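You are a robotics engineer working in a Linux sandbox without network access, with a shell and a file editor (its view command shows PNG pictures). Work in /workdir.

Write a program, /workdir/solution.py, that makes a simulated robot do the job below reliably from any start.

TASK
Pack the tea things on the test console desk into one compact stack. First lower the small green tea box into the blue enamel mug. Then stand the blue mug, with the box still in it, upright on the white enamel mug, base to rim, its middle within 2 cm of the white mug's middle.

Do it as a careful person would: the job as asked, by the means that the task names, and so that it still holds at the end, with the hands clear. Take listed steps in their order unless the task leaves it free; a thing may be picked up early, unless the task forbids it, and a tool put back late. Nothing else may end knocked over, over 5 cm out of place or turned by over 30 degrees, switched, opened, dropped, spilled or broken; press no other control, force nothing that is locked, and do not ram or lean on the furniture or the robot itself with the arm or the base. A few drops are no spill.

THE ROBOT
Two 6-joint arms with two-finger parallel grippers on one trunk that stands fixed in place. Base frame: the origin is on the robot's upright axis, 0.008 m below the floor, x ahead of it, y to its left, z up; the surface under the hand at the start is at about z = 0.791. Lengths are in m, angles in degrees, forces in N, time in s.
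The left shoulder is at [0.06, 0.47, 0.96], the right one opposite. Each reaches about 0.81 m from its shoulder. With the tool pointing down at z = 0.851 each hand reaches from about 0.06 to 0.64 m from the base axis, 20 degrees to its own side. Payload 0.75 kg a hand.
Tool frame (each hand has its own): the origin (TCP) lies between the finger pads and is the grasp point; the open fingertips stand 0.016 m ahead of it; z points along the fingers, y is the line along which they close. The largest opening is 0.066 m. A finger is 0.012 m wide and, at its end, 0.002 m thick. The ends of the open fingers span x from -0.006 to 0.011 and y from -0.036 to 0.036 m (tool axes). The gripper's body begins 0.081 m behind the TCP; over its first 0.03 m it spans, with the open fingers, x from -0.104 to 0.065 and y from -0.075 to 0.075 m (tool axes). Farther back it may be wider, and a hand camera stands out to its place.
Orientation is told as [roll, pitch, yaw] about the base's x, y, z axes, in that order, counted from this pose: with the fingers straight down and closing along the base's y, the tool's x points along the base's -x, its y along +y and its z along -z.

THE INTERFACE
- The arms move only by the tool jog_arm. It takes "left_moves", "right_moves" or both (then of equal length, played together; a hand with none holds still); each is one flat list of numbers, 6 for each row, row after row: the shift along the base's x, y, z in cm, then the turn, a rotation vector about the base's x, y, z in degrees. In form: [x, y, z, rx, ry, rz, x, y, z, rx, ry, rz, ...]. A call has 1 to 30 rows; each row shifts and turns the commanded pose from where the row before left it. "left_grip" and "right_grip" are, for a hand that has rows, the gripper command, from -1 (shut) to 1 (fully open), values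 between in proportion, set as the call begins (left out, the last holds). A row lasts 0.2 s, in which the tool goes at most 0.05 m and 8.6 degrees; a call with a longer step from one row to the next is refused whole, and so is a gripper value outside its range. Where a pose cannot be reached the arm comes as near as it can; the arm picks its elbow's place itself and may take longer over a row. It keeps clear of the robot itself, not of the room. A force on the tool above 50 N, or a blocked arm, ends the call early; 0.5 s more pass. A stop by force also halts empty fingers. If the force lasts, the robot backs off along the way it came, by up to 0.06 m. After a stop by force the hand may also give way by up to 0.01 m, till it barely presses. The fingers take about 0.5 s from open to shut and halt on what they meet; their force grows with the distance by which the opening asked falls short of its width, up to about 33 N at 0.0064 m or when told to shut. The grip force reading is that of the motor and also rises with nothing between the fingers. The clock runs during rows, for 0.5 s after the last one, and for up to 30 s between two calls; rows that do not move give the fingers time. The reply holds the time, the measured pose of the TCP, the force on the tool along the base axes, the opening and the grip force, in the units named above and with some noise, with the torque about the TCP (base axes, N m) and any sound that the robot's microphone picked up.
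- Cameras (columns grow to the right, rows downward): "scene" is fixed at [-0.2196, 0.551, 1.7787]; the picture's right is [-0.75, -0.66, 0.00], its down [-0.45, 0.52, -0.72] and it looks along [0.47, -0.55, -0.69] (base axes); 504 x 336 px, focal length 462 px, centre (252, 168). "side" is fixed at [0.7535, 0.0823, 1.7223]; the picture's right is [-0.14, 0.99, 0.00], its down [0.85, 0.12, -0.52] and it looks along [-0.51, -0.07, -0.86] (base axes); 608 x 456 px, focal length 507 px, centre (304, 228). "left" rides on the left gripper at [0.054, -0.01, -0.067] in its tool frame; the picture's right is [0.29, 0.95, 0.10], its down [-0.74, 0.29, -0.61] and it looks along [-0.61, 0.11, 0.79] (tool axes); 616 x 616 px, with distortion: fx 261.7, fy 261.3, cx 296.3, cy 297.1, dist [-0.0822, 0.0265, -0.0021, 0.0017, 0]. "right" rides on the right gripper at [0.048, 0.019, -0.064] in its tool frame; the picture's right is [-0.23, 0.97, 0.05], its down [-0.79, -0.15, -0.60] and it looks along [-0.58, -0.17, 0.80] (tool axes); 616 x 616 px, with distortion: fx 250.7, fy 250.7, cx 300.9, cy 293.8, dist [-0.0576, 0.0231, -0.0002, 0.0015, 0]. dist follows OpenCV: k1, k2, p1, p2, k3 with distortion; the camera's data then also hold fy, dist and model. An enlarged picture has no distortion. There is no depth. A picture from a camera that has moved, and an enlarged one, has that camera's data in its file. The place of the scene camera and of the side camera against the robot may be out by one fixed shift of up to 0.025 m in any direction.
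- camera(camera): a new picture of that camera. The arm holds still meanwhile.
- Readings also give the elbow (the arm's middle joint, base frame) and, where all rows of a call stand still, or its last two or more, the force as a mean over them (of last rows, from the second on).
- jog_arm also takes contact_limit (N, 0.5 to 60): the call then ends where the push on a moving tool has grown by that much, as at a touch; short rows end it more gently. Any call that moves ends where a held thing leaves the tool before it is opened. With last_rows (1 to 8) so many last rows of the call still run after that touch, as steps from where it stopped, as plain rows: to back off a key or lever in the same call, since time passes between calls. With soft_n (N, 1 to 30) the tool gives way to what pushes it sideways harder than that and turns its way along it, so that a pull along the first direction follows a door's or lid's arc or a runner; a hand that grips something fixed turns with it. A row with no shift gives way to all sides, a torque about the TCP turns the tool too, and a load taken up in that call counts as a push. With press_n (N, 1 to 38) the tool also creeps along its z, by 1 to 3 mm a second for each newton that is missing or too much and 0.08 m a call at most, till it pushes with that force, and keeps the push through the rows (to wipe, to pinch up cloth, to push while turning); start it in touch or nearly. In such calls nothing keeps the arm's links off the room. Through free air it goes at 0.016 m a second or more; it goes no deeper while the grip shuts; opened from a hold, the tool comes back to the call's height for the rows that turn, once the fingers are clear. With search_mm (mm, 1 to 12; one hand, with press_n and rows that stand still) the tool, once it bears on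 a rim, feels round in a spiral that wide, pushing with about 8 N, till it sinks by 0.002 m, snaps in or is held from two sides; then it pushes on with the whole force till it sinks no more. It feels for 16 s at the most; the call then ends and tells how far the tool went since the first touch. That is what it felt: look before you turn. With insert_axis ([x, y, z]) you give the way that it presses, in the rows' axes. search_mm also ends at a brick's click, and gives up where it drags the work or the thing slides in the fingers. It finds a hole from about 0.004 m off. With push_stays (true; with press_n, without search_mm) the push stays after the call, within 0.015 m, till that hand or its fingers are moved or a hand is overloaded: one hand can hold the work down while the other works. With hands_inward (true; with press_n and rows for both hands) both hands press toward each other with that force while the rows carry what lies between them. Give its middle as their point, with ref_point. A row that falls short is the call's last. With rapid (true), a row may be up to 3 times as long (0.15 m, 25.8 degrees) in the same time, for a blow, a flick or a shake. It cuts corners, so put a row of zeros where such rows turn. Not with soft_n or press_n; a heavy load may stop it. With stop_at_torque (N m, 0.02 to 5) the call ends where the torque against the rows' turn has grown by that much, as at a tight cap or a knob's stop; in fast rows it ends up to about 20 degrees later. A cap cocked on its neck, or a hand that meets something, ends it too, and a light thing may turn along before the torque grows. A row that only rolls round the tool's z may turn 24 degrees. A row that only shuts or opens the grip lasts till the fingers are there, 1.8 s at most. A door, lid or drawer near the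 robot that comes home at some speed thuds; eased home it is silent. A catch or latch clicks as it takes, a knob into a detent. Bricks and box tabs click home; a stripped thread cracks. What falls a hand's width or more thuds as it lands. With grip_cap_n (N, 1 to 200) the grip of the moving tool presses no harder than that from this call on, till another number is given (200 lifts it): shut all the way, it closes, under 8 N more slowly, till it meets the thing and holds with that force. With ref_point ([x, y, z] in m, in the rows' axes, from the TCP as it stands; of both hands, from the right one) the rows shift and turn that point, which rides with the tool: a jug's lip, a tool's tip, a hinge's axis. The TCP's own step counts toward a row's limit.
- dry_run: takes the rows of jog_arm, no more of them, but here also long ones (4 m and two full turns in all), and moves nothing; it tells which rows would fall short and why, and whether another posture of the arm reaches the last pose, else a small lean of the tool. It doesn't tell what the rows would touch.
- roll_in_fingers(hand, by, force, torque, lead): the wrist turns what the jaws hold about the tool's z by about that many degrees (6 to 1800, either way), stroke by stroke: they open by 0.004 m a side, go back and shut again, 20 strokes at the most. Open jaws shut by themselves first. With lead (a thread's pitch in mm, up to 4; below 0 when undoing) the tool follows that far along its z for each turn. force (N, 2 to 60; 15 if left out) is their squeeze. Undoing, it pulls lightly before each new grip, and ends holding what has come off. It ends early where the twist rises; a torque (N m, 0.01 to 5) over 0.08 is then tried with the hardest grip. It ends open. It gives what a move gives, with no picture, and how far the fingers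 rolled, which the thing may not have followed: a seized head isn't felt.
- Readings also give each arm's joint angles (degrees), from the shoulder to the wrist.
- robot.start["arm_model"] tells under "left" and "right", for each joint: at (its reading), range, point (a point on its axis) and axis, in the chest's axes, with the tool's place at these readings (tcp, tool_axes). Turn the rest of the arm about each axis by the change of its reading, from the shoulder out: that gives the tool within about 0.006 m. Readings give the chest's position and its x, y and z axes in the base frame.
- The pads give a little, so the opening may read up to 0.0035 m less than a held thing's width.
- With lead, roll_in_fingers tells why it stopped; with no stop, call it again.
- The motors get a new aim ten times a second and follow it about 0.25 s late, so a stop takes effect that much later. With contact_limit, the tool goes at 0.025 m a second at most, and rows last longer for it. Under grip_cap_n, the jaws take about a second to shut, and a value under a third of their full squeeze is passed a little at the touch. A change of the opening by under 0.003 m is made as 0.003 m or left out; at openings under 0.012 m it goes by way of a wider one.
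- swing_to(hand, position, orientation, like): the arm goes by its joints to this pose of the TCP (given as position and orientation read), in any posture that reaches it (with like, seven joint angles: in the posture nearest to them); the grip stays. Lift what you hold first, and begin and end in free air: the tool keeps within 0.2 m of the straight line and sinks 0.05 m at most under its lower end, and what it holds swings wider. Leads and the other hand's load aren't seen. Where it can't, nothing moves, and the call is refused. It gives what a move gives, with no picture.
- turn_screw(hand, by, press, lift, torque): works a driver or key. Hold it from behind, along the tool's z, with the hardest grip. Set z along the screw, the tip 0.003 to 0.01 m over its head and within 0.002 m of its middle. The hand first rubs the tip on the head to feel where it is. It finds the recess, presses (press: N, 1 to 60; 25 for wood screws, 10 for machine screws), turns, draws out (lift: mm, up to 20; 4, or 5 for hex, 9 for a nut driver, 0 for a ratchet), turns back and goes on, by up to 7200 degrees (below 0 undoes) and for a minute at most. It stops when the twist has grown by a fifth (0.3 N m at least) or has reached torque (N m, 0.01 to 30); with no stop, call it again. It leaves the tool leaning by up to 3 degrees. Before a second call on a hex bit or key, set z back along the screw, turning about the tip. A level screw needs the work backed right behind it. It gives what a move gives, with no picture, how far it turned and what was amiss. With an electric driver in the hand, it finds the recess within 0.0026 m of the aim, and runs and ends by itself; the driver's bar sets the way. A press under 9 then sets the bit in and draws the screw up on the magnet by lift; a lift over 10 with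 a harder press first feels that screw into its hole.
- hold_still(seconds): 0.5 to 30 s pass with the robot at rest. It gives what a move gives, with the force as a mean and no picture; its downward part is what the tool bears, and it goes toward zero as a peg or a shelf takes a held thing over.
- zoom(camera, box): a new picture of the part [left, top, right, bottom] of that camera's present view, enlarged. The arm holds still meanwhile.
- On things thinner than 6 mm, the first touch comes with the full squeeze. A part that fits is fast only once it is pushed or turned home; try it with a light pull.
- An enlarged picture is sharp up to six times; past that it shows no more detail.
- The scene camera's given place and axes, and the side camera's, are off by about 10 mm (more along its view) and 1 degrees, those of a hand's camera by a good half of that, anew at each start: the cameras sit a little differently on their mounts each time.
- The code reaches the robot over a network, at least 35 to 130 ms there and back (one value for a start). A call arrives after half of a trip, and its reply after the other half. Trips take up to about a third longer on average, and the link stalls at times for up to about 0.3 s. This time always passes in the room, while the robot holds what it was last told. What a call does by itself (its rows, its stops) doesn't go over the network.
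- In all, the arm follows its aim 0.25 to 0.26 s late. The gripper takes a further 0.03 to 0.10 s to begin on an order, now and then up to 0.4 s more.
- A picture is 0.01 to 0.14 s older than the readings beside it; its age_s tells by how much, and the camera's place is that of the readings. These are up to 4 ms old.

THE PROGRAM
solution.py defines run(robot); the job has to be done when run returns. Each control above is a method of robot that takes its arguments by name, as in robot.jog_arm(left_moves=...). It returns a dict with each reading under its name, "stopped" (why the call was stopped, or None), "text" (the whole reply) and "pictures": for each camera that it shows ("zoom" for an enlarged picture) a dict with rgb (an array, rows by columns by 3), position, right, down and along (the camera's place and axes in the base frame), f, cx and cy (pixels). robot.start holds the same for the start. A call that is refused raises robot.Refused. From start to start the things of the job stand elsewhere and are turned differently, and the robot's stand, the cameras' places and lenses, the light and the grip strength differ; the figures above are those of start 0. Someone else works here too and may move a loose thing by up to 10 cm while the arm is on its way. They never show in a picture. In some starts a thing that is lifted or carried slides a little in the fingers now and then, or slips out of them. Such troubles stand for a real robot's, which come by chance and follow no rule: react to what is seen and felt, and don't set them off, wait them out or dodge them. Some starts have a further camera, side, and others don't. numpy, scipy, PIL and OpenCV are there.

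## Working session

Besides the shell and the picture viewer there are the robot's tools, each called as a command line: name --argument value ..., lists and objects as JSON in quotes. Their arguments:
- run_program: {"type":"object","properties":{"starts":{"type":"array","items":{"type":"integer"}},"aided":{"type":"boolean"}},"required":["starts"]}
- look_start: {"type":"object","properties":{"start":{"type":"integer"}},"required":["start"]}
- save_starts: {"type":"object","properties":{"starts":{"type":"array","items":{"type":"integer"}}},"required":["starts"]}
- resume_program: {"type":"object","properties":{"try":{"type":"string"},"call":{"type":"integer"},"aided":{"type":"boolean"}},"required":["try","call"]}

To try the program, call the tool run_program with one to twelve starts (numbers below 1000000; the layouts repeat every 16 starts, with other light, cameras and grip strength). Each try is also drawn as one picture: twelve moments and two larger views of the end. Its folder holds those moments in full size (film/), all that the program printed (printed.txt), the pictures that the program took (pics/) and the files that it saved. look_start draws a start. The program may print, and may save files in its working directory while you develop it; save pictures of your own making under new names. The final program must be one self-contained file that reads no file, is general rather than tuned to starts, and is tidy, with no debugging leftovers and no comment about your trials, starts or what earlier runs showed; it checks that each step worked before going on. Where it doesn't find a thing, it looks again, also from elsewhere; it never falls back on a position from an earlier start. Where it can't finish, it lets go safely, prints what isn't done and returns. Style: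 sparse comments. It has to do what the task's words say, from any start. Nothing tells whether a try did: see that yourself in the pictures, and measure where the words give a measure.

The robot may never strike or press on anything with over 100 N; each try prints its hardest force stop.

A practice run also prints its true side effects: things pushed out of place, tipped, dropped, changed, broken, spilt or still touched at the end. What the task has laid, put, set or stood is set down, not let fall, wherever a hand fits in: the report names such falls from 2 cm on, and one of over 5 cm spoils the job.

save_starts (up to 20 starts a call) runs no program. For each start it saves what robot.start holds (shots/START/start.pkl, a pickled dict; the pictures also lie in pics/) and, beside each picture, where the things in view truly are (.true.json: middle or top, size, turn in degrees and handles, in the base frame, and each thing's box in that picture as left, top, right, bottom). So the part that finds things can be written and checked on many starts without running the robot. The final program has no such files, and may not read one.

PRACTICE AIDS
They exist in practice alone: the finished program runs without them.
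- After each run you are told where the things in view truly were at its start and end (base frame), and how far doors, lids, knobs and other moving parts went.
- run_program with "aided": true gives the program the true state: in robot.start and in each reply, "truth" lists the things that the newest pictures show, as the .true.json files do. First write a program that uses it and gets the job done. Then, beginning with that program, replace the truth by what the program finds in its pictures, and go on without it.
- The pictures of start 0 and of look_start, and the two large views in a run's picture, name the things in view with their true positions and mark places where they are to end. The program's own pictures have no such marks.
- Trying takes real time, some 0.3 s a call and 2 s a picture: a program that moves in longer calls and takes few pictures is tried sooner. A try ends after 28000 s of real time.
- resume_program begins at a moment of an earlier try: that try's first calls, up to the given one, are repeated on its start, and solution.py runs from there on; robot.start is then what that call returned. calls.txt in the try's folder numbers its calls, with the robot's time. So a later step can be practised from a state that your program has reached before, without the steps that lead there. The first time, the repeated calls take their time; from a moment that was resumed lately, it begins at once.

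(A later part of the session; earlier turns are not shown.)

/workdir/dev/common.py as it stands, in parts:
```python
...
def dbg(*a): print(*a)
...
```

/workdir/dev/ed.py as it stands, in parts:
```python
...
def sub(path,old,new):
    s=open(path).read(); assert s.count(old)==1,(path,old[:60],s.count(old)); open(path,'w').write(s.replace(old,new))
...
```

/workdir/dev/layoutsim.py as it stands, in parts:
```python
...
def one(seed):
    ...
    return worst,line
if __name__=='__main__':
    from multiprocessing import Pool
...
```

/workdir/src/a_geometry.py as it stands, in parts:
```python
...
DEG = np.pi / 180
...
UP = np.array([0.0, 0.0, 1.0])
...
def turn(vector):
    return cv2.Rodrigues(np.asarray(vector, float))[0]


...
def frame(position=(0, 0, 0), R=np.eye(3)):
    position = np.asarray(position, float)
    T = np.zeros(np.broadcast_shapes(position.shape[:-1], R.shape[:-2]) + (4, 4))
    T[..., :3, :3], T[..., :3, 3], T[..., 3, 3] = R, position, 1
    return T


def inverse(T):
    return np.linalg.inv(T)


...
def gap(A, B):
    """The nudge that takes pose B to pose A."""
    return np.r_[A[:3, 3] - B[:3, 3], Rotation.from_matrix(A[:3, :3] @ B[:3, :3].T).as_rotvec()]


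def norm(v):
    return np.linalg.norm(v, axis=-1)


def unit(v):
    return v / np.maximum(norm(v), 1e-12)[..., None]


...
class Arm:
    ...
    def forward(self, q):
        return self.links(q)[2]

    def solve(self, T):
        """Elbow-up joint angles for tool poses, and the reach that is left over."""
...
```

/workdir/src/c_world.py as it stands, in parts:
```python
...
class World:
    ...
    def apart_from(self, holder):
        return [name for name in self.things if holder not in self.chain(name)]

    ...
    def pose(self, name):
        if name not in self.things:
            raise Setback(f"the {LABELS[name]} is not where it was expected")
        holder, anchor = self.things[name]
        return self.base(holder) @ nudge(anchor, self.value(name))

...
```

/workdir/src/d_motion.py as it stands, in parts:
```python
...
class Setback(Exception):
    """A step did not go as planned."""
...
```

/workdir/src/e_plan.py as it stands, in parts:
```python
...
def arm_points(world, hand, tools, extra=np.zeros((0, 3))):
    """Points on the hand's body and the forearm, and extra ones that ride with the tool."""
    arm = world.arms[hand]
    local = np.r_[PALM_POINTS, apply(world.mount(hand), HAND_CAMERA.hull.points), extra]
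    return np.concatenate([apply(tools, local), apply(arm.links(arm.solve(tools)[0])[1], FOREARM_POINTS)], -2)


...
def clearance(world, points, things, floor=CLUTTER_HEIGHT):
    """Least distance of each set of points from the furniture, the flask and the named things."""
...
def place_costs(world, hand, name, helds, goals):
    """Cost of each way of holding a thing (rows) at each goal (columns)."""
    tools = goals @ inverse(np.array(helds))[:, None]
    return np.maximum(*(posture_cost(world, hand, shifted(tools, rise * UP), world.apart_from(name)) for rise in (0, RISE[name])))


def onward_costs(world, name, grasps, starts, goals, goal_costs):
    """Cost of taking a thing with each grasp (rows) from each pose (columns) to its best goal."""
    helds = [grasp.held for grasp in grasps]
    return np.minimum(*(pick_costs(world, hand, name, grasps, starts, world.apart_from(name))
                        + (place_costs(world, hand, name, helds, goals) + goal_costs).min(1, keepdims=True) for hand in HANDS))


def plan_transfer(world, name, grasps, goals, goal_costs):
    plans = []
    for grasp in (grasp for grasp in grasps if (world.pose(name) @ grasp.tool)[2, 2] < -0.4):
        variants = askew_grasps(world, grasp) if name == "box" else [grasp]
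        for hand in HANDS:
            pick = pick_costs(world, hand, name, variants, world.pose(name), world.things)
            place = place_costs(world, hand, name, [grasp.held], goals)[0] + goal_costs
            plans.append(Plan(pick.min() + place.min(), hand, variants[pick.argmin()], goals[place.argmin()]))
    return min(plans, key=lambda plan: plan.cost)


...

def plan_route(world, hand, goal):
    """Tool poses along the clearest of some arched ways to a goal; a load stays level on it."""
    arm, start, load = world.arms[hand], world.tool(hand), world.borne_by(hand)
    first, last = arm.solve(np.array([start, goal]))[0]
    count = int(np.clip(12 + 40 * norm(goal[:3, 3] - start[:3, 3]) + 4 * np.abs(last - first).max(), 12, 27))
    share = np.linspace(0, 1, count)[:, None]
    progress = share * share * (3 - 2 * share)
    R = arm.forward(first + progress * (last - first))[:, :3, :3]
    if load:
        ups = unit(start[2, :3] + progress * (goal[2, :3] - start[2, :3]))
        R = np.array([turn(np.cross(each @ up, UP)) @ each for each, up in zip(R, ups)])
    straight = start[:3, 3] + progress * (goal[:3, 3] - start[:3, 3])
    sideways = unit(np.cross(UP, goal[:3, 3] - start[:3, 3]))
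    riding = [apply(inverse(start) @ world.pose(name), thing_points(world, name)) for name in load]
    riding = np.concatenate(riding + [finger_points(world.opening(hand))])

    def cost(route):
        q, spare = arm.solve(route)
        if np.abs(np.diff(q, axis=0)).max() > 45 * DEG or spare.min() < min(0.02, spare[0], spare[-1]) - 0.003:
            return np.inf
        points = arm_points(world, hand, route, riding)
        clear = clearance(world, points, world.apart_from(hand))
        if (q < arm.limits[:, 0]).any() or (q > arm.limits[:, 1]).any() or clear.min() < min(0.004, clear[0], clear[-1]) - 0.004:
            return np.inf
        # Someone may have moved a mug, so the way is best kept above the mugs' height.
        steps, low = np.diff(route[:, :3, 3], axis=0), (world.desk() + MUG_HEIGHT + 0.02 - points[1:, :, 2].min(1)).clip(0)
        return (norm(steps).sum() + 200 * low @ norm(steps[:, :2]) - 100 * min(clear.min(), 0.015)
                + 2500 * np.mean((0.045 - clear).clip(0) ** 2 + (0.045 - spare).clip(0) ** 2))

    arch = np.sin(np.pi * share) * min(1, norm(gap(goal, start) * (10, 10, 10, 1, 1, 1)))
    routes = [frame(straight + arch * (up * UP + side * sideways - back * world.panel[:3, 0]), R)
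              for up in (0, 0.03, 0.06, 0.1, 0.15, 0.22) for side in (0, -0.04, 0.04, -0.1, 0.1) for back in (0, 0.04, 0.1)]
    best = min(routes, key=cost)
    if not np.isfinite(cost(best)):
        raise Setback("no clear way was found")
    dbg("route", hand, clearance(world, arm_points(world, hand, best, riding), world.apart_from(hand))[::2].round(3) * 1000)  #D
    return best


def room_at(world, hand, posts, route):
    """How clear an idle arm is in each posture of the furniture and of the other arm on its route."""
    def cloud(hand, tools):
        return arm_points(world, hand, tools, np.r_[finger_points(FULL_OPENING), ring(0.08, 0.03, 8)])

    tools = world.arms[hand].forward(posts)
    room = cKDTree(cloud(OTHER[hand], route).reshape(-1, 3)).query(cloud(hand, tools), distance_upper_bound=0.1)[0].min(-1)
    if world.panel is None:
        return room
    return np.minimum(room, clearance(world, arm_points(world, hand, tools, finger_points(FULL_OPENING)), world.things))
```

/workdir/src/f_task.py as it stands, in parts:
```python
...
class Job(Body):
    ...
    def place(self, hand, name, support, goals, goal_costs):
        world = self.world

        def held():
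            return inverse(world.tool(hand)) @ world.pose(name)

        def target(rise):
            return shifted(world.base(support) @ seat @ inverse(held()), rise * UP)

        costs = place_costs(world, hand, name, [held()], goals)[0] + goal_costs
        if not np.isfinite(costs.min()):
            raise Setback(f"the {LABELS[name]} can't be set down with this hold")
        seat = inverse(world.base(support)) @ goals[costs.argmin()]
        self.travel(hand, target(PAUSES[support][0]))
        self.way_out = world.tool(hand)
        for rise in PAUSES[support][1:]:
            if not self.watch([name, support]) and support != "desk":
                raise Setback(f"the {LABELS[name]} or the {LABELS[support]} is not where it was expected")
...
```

```bash
cd /workdir && cat src/a_geometry.py; cat dev/common.py; cat dev/ed.py
```

```text
"""Lower the tea box into the blue mug, then stand the blue mug on the white mug.

Outline models of the things are fitted to every camera that sees them. A Kalman filter joins
these fits and learns on the way how far the cameras and the arms are from their readings.
"""
import contextlib
import itertools
from collections import namedtuple

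import cv2
import numpy as np
from scipy.ndimage import gaussian_filter1d, maximum_filter1d
from scipy.optimize import minimize
from scipy.spatial import ConvexHull, cKDTree
from scipy.spatial.transform import Rotation

DEG = np.pi / 180
HANDS = ("left", "right")
SIDE = {"left": 1, "right": -1}
OTHER = {"left": "right", "right": "left"}
UP = np.array([0.0, 0.0, 1.0])
TOOL_DOWN = np.diag([-1.0, 1.0, -1.0])
FULL_OPENING = 0.066

# Proportions of the things at size 1; the size itself is measured.
MUG_HEIGHT, STACK_STEP = 0.0842, 0.08
RIM_RADIUS, RIM_LEVEL, RIM_WIDTH = 0.0452, 0.084, 0.0027
WALL_OUTER, WALL_INNER, MUG_FLOOR = 0.0435, 0.0408, 0.006
HANDLE_OFFSET = 0.016  #D
HANDLE = np.array([[51, 0, 73], [55, 0, 74], [64, 0, 74], [72, 0, 69], [76.5, 0, 60], [76, 0, 50], [71, 0, 40],
                   [63, 0, 31], [52, 0, 24]]) / 1000
BOX_HALF = np.array([0.0292, 0.0186, 0.0451])
FLASK_RADIUS, FLASK_HEIGHT = 0.033, 0.215
DESK_HEIGHT = 0.78
PANEL_LEAN = 11 * DEG


# ---------------------------------------------------------------- geometry

def turn(vector):
    return cv2.Rodrigues(np.asarray(vector, float))[0]


def about(axis, angle):
    """Rotation matrices about a coordinate axis; the angle may be an array."""
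    angle = np.asarray(angle, float)
    i, j = (axis + 1) % 3, (axis + 2) % 3
    R = np.zeros(angle.shape + (3, 3))
    R[..., axis, axis] = 1
    R[..., i, i] = R[..., j, j] = np.cos(angle)
    R[..., j, i] = np.sin(angle)
    R[..., i, j] = -R[..., j, i]
    return R


def frame(position=(0, 0, 0), R=np.eye(3)):
    position = np.asarray(position, float)
    T = np.zeros(np.broadcast_shapes(position.shape[:-1], R.shape[:-2]) + (4, 4))
    T[..., :3, :3], T[..., :3, 3], T[..., 3, 3] = R, position, 1
    return T


def inverse(T):
    return np.linalg.inv(T)


def apply(T, points):
    return points @ np.swapaxes(T[..., :3, :3], -1, -2) + T[..., None, :3, 3]


def point(T, local):
    return T[..., :3, :3] @ np.asarray(local, float) + T[..., :3, 3]


def shifted(T, by):
    return frame(T[..., :3, 3] + by, T[..., :3, :3])


def nudge(T, by):
    return frame(T[:3, 3] + by[:3], turn(by[3:]) @ T[:3, :3])


def gap(A, B):
    """The nudge that takes pose B to pose A."""
    return np.r_[A[:3, 3] - B[:3, 3], Rotation.from_matrix(A[:3, :3] @ B[:3, :3].T).as_rotvec()]


def norm(v):
    return np.linalg.norm(v, axis=-1)


def unit(v):
    return v / np.maximum(norm(v), 1e-12)[..., None]


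def wrap(angle):
    return (angle + np.pi) % (2 * np.pi) - np.pi


def yaw_of(T):
    return np.arctan2(T[..., 1, 0], T[..., 0, 0])


def tilt_of(T):
    return np.arccos(np.clip(T[2, 2], -1, 1))


def levelled(R):
    """The nearest orientation that has one of its axes upright."""
    axis = R[:, np.abs(R[2]).argmax()]
    return turn(unit(np.cross(axis * axis[2], UP)) * np.arccos(min(abs(axis[2]), 1))) @ R


def ring(radius, z, count):
    a = np.arange(count) * 2 * np.pi / count
    return np.stack([radius * np.cos(a), radius * np.sin(a), np.full(count, z)], 1)


def corners(low, high):
    return np.array(list(itertools.product(*zip(low, high))), float)


def spread(across, up, tilt, yaw):
    return np.array([across, across, up, tilt * DEG, tilt * DEG, yaw * DEG])


class Solid:
    """A convex body, for clearances and for what hides what."""

    def __init__(self, vertices):
        self.hull = ConvexHull(vertices)
        self.planes = np.unique(self.hull.equations.round(6), axis=0)

    def points(self, step):
        ends = self.hull.points[self.hull.simplices[:, [0, 1, 1, 2, 2, 0]]].reshape(-1, 2, 3)
        return np.unique(np.concatenate([np.linspace(a, b, int(norm(b - a) / step) + 2) for a, b in ends]).round(5), axis=0)

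    def distance(self, points):
        return (points @ self.planes[:, :3].T + self.planes[:, 3]).max(-1)

    def blocks(self, eye, points, margin):
        start = self.planes[:, :3] @ eye + self.planes[:, 3] - margin
        slope = (points - eye) @ self.planes[:, :3].T
        cross = -start / np.where(np.abs(slope) < 1e-12, 1e-12, slope)
        return np.where(slope < 0, cross, 0).max(-1).clip(0) < np.where(slope >= 0, cross, 1).min(-1).clip(None, 1)


def block(low, high):
    return Solid(corners(low, high))


def post(radius, height):
    return Solid(np.r_[ring(radius, 0, 12), ring(radius, height, 12)])


# ---------------------------------------------------------------- the robot's body

FINGER_TIP = np.array([[7.2, 0, 16.6], [-2.5, 0, 16.6], [7.2, 2.2, 16.6], [-2.5, 2.2, 16.6]]) / 1000
FINGER_KNEE = np.array([[19.3, 5.8, -41], [-23, 5.8, -41], [19.3, 26.8, -41], [-23, 26.8, -41]]) / 1000
FINGER_ROOT = corners((-0.027, 0.006, -0.076), (0.028, 0.036, -0.05))
FINGERS = {side: [Solid(np.r_[FINGER_KNEE, end] * (1, side, 1)) for end in (FINGER_TIP, FINGER_ROOT)] for side in (-1, 1)}
BRACKET = np.array([[-102, 24, -81], [-119, 24, -125], [-75, 24, -145], [-60, 24, -97], [-30, 14, -100], [-30, 14, -135]]) / 1000
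PALM = [Solid(np.r_[corners((-0.021, -0.076, -0.095), (0.021, 0.076, -0.074)),
                    corners((-0.035, -0.012, -0.095), (0.035, 0.012, -0.074))]),
        Solid(np.r_[BRACKET, BRACKET * (1, -1, 1)]),
        block((-0.034, -0.034, -0.225), (0.034, 0.034, -0.095))]
HAND_CAMERA = block((-0.012, -0.012, -0.024), (0.012, 0.012, 0.002))
LINK = block((-0.032, -0.036, -0.02), (0.032, 0.036, 0.3))
STAND = block((-0.2, -0.62, 0.79), (0.2, 0.62, 0.835))


def hand_solids(tool, opening):
    fingers = [(tool @ frame((0, side * opening / 2, 0)), solid) for side in (-1, 1) for solid in FINGERS[side]]
    return fingers + [(tool, solid) for solid in PALM]


class Arm:
    """Kinematics of one arm, from the model in the start reading."""

    def __init__(self, hand, start):
        model = start["arm_model"][hand]
        points = np.array(model["point"])
        self.hand = hand
        self.signs = np.where([1, 0, 0, 1, 0, 1], np.sign(model["axis"][0][2]), 1)
        self.limits = np.sort(np.delete(model["range"], 2, 0) * DEG * self.signs[:, None], 1)
        self.shoulder = points[1] + start["chest position"]
        upper = points[3] - points[1]
        self.upper, self.fore = norm(upper), norm(points[5] - points[3])
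        self.tool = norm(model["tcp"] - points[5])
        self.crank = np.arctan2(np.cross(model["axis"][1], UP) @ upper, upper[2]) - model["at"][1] * DEG

    def joints(self, reading):
        return np.delete(reading[self.hand + "_joint angles"], 2) * DEG * self.signs

    def links(self, q):
        """Frames of the upper arm, the forearm and the tool."""
        base = about(2, q[..., 0])
        upper = frame(self.shoulder, base @ about(1, q[..., 1] + self.crank))
        fore = frame(point(upper, self.upper * UP), base @ about(1, q[..., 1] + q[..., 2]))
        R = fore[..., :3, :3] @ about(2, q[..., 3]) @ about(1, q[..., 4]) @ about(2, q[..., 5])
        return upper, fore, frame(point(fore, self.fore * UP) + self.tool * R[..., 2], R)

    def forward(self, q):
        return self.links(q)[2]

    def solve(self, T):
        """Elbow-up joint angles for tool poses, and the reach that is left over."""
        wrist = point(T, -self.tool * UP) - self.shoulder
        a, b, d = self.upper, self.fore, norm(wrist)
        heading = np.arctan2(wrist[..., 1], wrist[..., 0])
        lean = np.arctan2(norm(wrist[..., :2]), wrist[..., 2]) - np.arccos(np.clip((a * a + d * d - b * b) / (2 * a * d), -1, 1))
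        fore = lean + np.arccos(np.clip((d * d - a * a - b * b) / (2 * a * b), -1, 1))
        W = np.swapaxes(about(2, heading) @ about(1, fore), -1, -2) @ T[..., :3, :3]
        q = np.stack([heading, lean - self.crank, fore - lean + self.crank, np.arctan2(W[..., 1, 2], W[..., 0, 2]),
                      np.arccos(np.clip(W[..., 2, 2], -1, 1)), np.arctan2(W[..., 2, 1], -W[..., 2, 0])], -1)
        return q, a + b - d


def read_pose(reading, hand):
    R = Rotation.from_euler("xyz", reading[hand + "_orientation"], degrees=True).as_matrix()
    return frame(reading[hand + "_position"], R @ TOOL_DOWN)


import glob,pickle,json,sys,time,os
sys.path.insert(0,'/workdir/dev')
for _f in sorted(glob.glob('/workdir/src/*.py')): exec(compile(open(_f).read(),_f,'exec'))
from mont import mont
np.set_printoptions(precision=2,suppress=True,linewidth=220)
def truth_of(things):
    out={}
    mugs=sorted([t for t in things if 'mug' in t['name']],key=lambda t:-t['centre'][1]-10*(t['centre'][2]))
    if len(mugs)==2:
        for n,t in zip(('blue','white'),mugs):
            s=sum(t['size'])/(.1242+.09+.0842); R=about(2,t['yaw']*DEG)
            out[n]=frame(np.array(t['centre'])-R@[HANDLE_OFFSET*s,0,MUG_HEIGHT*s/2],R); out['size']=s
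        out['desk']=(out['white'][2,3]*2+t['foot_top_z'][0])/3
    for t in things:
        if 'tea box' in t['name']: out['box']=frame(t['centre'],about(2,t['yaw']*DEG))
        if 'flask' in t['name']: out['flask']=np.array(t['centre'])
    return out
def shot(s):
    d=pickle.load(open(f'/workdir/shots/{s}/start.pkl','rb')); T={}
    for f in glob.glob(f'/workdir/shots/{s}/pics/*.true.json'):
        for t in json.load(open(f))['things']: T[(t['name'],tuple(t['centre']))]=t
    return d,truth_of(list(T.values())),list(T.values())
def draw(im,view,name,pose,size,col,K=1,hidden=None):
    for pts,*_ in outline(name,inverse(pose)[:3,3],size):
        P=apply(pose,pts)
        if hidden is not None: P=P[~hidden(P)]
        for u in (view.pixels(P)+.5)*K-.5:
            if abs(u).max()<5000: cv2.circle(im,(int(round(u[0])),int(round(u[1]))),1,col,-1)
def none(p): return np.zeros(len(p),bool)
from PIL import Image
MM=np.array([1000]*3+[1/DEG]*3)
def dbg(*a): print(*a)
def load(run):
    run=glob.glob(f'/workdir/runs/{run}')[0]
    log=pickle.load(open(run+'/log.pkl','rb'))
    files=sorted(f for f in glob.glob(run+'/pics/*.png') if not os.path.basename(f).startswith('000'))
    k=0
    for n,a,r in log[1:]:
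        if isinstance(r,str): continue
        for c,p in r['pictures'].items():
            assert files[k].endswith(c+'.png'),(files[k],c)
            p['file']=files[k]; k+=1
    return log
def with_rgb(r):
    return {**r,'pictures':{c:({**p,'rgb':np.array(Image.open(p['file']).convert('RGB'))} if 'rgb' not in p else p) for c,p in r['pictures'].items()}}
class Replay:
    class Refused(Exception): pass
    class End(BaseException): pass
    def __init__(s,run): s.log=load(run); s.start=s.log[0][2]; s.k=0
    def __getattr__(s,n):
        def f(**k):
            s.k+=1
            if s.k>=len(s.log) or s.log[s.k][0]!=n or s.log[s.k][1].get('camera')!=k.get('camera'): raise s.End((s.k,n))
            r=s.log[s.k][2]
            if isinstance(r,str): raise s.Refused(r)
            return with_rgb(r)
        return f
exec(open('/workdir/dev/dbg.py').read())
_arms=None
def world_of(st):
    global _arms
    import copy
    if _arms is None: d=shot(0)[0]; _arms={h:Arm(h,d) for h in HANDS}
    w=World.__new__(World); w.__dict__.update(copy.deepcopy(st)); w.arms=_arms; return w
def view_of(c,p):
    rgb=np.array(Image.open(p['file']).convert('RGB')); v=View(c,{**p,'rgb':rgb}); v.rgb=rgb; return v
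def cases(pat='*'):
    for f in sorted(glob.glob(f'/workdir/dev/cases/{pat}.pkl')):
        for c in pickle.load(open(f,'rb')):
            c['run']=os.path.basename(f)[:-4]; yield c
import re
def sub(path,old,new):
    s=open(path).read(); assert s.count(old)==1,(path,old[:60],s.count(old)); open(path,'w').write(s.replace(old,new))
A,B,C,D,E,F=['/workdir/src/'+n for n in('a_geometry.py','b_vision.py','c_world.py','d_motion.py','e_plan.py','f_task.py')]
```

```bash
cd /workdir && cat > dev/routedbg.py <<'EOF'
import sys
args=sys.argv[:]
src=open('/workdir/dev/layoutsim.py').read().split("if __name__")[0]
exec(src)
import inspect
code=open('/workdir/src/e_plan.py').read()
code=code[code.index('def plan_route'):code.index('def room_at')]
code=code.replace('''        raise Setback("no clear way was found")''','''        np.set_printoptions(linewidth=200,suppress=True)
        print('start',start[:3,3].round(3),'goal',goal[:3,3].round(3),(first/DEG).round(),(last/DEG).round(), (arm.limits/DEG).round().T)
        rep=[]
        for k,r in enumerate(routes):
            q,spare=arm.solve(r); pts=arm_points(world,hand,r,riding); cl=clearance(world,pts,world.apart_from(hand))
            rep.append((k,round(np.abs(np.diff(q,axis=0)).max()/DEG),round(spare.min()*1000),round(min(spare[0],spare[-1])*1000),round(np.minimum(q-arm.limits[:,0],arm.limits[:,1]-q).min()/DEG),round(cl.min()*1000),int(cl.argmin()),round(cl[0]*1000),round(cl[-1]*1000)))
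        print('k jump spare ends slack clear at c0 c1')
        for x in sorted(rep,key=lambda x:-min(x[5],x[2]-15))[:8]: print(x)
        raise Setback("no clear way was found")''')
exec(code)
for s in map(int,args[1].split(',')): print(one(s))
EOF
OMP_NUM_THREADS=1 python3 dev/routedbg.py 49,181,10
```

```text
start [0.53 0.24 0.9 ] goal [0.41 0.07 0.98] [-29.  38.  64.   9.  79. 123.] [ -47.   32.   57.   -4.   85. -142.] [[-175. -104.    2. -175. -105. -175.]
 [ 175.   70.  178.  175.  126.  175.]]
k jump spare ends slack clear at c0 c1
(22, 16, 13, 48, 20, 0, 4, 8, 38)
(30, 16, 15, 48, 18, -2, 4, 8, 38)
(15, 15, 26, 48, 25, -3, 4, 8, 38)
(7, 15, 24, 48, 25, -4, 4, 8, 38)
(0, 15, 36, 48, 28, -6, 5, 8, 38)
(46, 16, 19, 48, 15, -6, 3, 8, 38)
(48, 16, 32, 48, 19, -9, 9, 8, 38)
(53, 16, 14, 48, 12, -9, 3, 8, 38)
(999, '49 s1.00 d0.63 box [-81 201] y20 fl [-106   25] [box 9.4l t9 w37]ac FAIL box no clear way')
start [0.3  0.11 0.92] goal [ 0.38 -0.07  1.01] [-69.  32.  78.  29.  92.  50.] [ -54.   35.   56.  -19.   58. -146.] [[-175. -104.    2. -175. -105. -175.]
 [ 175.   70.  178.  175.  126.  175.]]
k jump spare ends slack clear at c0 c1
(5, 14, 13, 45, -1, 10, 0, 10, 48)
(2, 14, 12, 45, -1, 10, 0, 10, 48)
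(8, 14, 8, 45, -3, 10, 0, 10, 48)
(11, 14, 8, 45, -3, 10, 0, 10, 48)
(17, 16, 3, 45, -9, 10, 0, 10, 48)
(20, 16, 3, 45, -8, 10, 0, 10, 48)
(23, 17, -1, 45, -15, 10, 0, 10, 48)
(26, 17, -1, 45, -13, 10, 0, 10, 48)
(999, '181 s1.03 d0.63 box [-125  121] y139 fl [  3 236] [box 4.9l t14 w38]ac [blue 6.9l t36 w5]ac FAIL blue no clear way')
start [0.6  0.07 0.8 ] goal [0.48 0.04 0.88] [-41.  53.  70.  62.  16. 103.] [-37.  36.  85. -61.  35. -93.] [[-175. -104.    2. -175. -105. -175.]
 [ 175.   70.  178.  175.  126.  175.]]
k jump spare ends slack clear at c0 c1
(10, 27, -34, 77, -4, 1, 17, 8, 46)
(9, 32, -35, 77, -5, -35, 17, 8, 46)
(11, 23, -37, 77, -3, -4, 7, 8, 46)
(24, 30, -38, 77, -2, -30, 17, 8, 46)
(25, 27, -38, 77, -2, 6, 17, 8, 46)
(26, 24, -41, 77, -1, 4, 5, 8, 46)
(39, 27, -43, 77, 0, -24, 17, 8, 46)
(40, 32, -43, 77, 0, 8, 0, 8, 46)
(999, '10 s0.90 d0.53 box [ -63 -428] y137 fl [-109  328] [box 50.6l t51 w33]ac FAIL box no clear way')
```

```bash
cd /workdir && cp -r src /tmp/src_bak14 && cat > /tmp/e1.py <<'EOF'
exec(open('/workdir/dev/ed.py').read())
sub(E,'''    progress = share * share * (3 - 2 * share)
    R = arm.forward(first + progress * (last - first))[:, :3, :3]
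    if load:
        ups = unit(start[2, :3] + progress * (goal[2, :3] - start[2, :3]))
        R = np.array([turn(np.cross(each @ up, UP)) @ each for each, up in zip(R, ups)])
    straight = start[:3, 3] + progress * (goal[:3, 3] - start[:3, 3])
''','''    progress = share * share * (3 - 2 * share)
    arch = np.sin(np.pi * share) * min(1, norm(gap(goal, start) * (10, 10, 10, 1, 1, 1)))
''')
s=open(E).read()
i=s.index('    arch = np.sin(np.pi * share) * min(1, norm(gap(goal, start) * (10, 10, 10, 1, 1, 1)))\n    routes'); j=s.index('def room_at')
s=s[:i]+'''    for shift_delay, turn_delay in ((1, 1), (1, 3), (2, 4), (1, 0.5)):
        straight = start[:3, 3] + progress ** shift_delay * (goal[:3, 3] - start[:3, 3])
        R = arm.forward(first + progress ** turn_delay * (last - first))[:, :3, :3]
        if load:
            ups = unit(start[2, :3] + progress ** turn_delay * (goal[2, :3] - start[2, :3]))
            R = np.array([turn(np.cross(each @ up, UP)) @ each for each, up in zip(R, ups)])
        routes = [frame(straight + arch * (up * UP + side * sideways - back * world.panel[:3, 0]), R)
                  for up in (0, 0.03, 0.06, 0.1, 0.15, 0.22) for side in (0, -0.04, 0.04, -0.1, 0.1) for back in (0, 0.04, 0.1)]
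        best = min(routes, key=cost)
        if np.isfinite(cost(best)):
            dbg("route", hand, turn_delay, clearance(world, arm_points(world, hand, best, riding), world.apart_from(hand))[::2].round(3) * 1000)  #D
            return best
    raise Setback("no clear way was found")


'''+s[j:]
open(E,'w').write(s)
sub(E,'''def onward_costs(''','''def carry_costs(world, hand, name, held, goals):
    """Cost of bringing a thing from where it is to each goal, with this hold."""
    q = world.arms[hand].solve(np.r_[world.pose(name)[None], goals] @ inverse(held))[0]
    return place_costs(world, hand, name, [held], goals)[0] + 0.2 * np.abs(q[1:] - q[0]).max(1) ** 2


def onward_costs(''')
sub(E,'place = place_costs(world, hand, name, [grasp.held], goals)[0] + goal_costs','place = carry_costs(world, hand, name, grasp.held, goals) + goal_costs')
sub(F,'costs = place_costs(world, hand, name, [held()], goals)[0] + goal_costs','costs = carry_costs(world, hand, name, held(), goals) + goal_costs')
EOF
python3 /tmp/e1.py && OMP_NUM_THREADS=1 python3 dev/layoutsim.py 49,181,10 && time OMP_NUM_THREADS=1 python3 dev/layoutsim.py 0 300
```

```text
[0 2 0 0 0 1 0]
10 s0.90 d0.53 box [ -63 -428] y137 fl [-109  328] [box 50.9l t51 w33]ac [blue 22.0l t27 w4 relay]ac [blue 14.2r t45 w5]ac
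49 s1.00 d0.63 box [-81 201] y20 fl [-106   25] [box 10.1l t7 w37]ac [blue 3.3r t27 w4]ac
181 s1.03 d0.63 box [-125  121] y139 fl [  3 236] [box 5.2l t14 w38]ac [blue 8.9l t45 w6]ac
[138  59  49  33  14   6   1]
299 s0.90 d0.53 box [ -97 -419] y159 fl [ 29 271] [box 24.3l t42 w52]ac FAIL box no clear way
10 s0.90 d0.53 box [ -63 -428] y137 fl [-109  328] [box 50.9l t51 w33]ac [blue 22.0l t27 w4 relay]ac [blue 14.2r t45 w5]ac
195 s1.03 d0.68 box [-38  88] y102 fl [-105   82] [box 39.4l t21 w38]ac [blue 4.9l t36 w4]ac
191 s1.02 d0.64 box [-38 162] y62 fl [-119   73] [box 35.4l t28 w59]ac [blue 3.3r t27 w4]ac
100 s0.90 d0.53 box [-152 -423] y123 fl [ 36 375] [box 31.1l t50 w33]ac [blue 15.0l t9 w3 relay]ac [blue 11.2r t45 w5]ac
218 s1.00 d0.67 box [-68 130] y62 fl [-89 110] [box 30.3l t35 w59]ac [blue 6.7r t36 w4]ac
272 s1.02 d0.64 box [-51 118] y36 fl [-103   99] [box 30.0l t50 w38]ac [blue 8.1r t27 w4]ac
179 s0.99 d0.65 box [-41  36] y89 fl [-130  256] [box 29.6r t51 w37]ac [blue 8.0r t45 w5]ac
206 s1.00 d0.67 box [-35  38] y147 fl [-141  320] [box 29.5l t56 w37]ac [blue 7.1r t45 w5]ac
229 s1.00 d0.67 box [-38  53] y18 fl [-88 345] [box 27.7r t57 w37]ac [blue 9.4l t45 w5]ac
178 s1.00 d0.67 box [-45  31] y172 fl [-53 243] [box 27.5l t57 w37]ac [blue 5.8r t36 w4]ac
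132 s1.02 d0.64 box [-37 137] y72 fl [-57 119] [box 27.4l t22 w60]ac [blue 4.5r t36 w4]ac
7 s0.99 d0.65 box [-72  55] y113 fl [ -8 167] [box 26.7l t42 w37]ac [blue 6.7l t0 w3 relay]ac [blue 3.8r t18 w3]ac
254 s1.03 d0.68 box [-76  14] y24 fl [-54 364] [box 26.6l t42 w60]ac [blue 7.0l t0 w3 relay]ac [blue 3.1r t27 w5]ac
4 s0.91 d0.53 box [-38  -9] y45 fl [-104  368] [box 24.8l t42 w53]ac [blue 18.9r t45 w5]ac
67 s0.90 d0.53 box [-115 -399] y168 fl [-20 213] [box 24.7l t42 w52]ac [blue 7.9r t36 w4]ac
102 s1.02 d0.68 box [-64  48] y62 fl [-67 335] [box 24.4l t35 w59]ac [blue 7.1l t0 w3 relay]ac [blue 2.3r t27 w4]ac
64 s0.93 d0.60 box [-53 -20] y174 fl [-130  390] [box 24.4l t43 w35]ac [blue 7.9l t0 w3 relay]ac [blue 2.1r t18 w3]ac
62 s1.02 d0.68 box [-71  58] y65 fl [ -3 258] [box 23.7l t35 w59]ac [blue 9.3l t18 w3 relay]ac [blue 4.3r t27 w4]ac
276 s0.89 d0.57 box [-146 -370] y104 fl [ 21 322] [box 22.9l t42 w33]ac [blue 12.0l t0 w3 relay]ac [blue 8.1r t36 w4]ac
237 s0.90 d0.53 box [ -77 -300] y144 fl [-14 102] [box 22.1l t14 w33]ac [blue 5.1r t36 w4]ac
real	8m2.903s
user	15m40.632s
sys	0m11.540s
```

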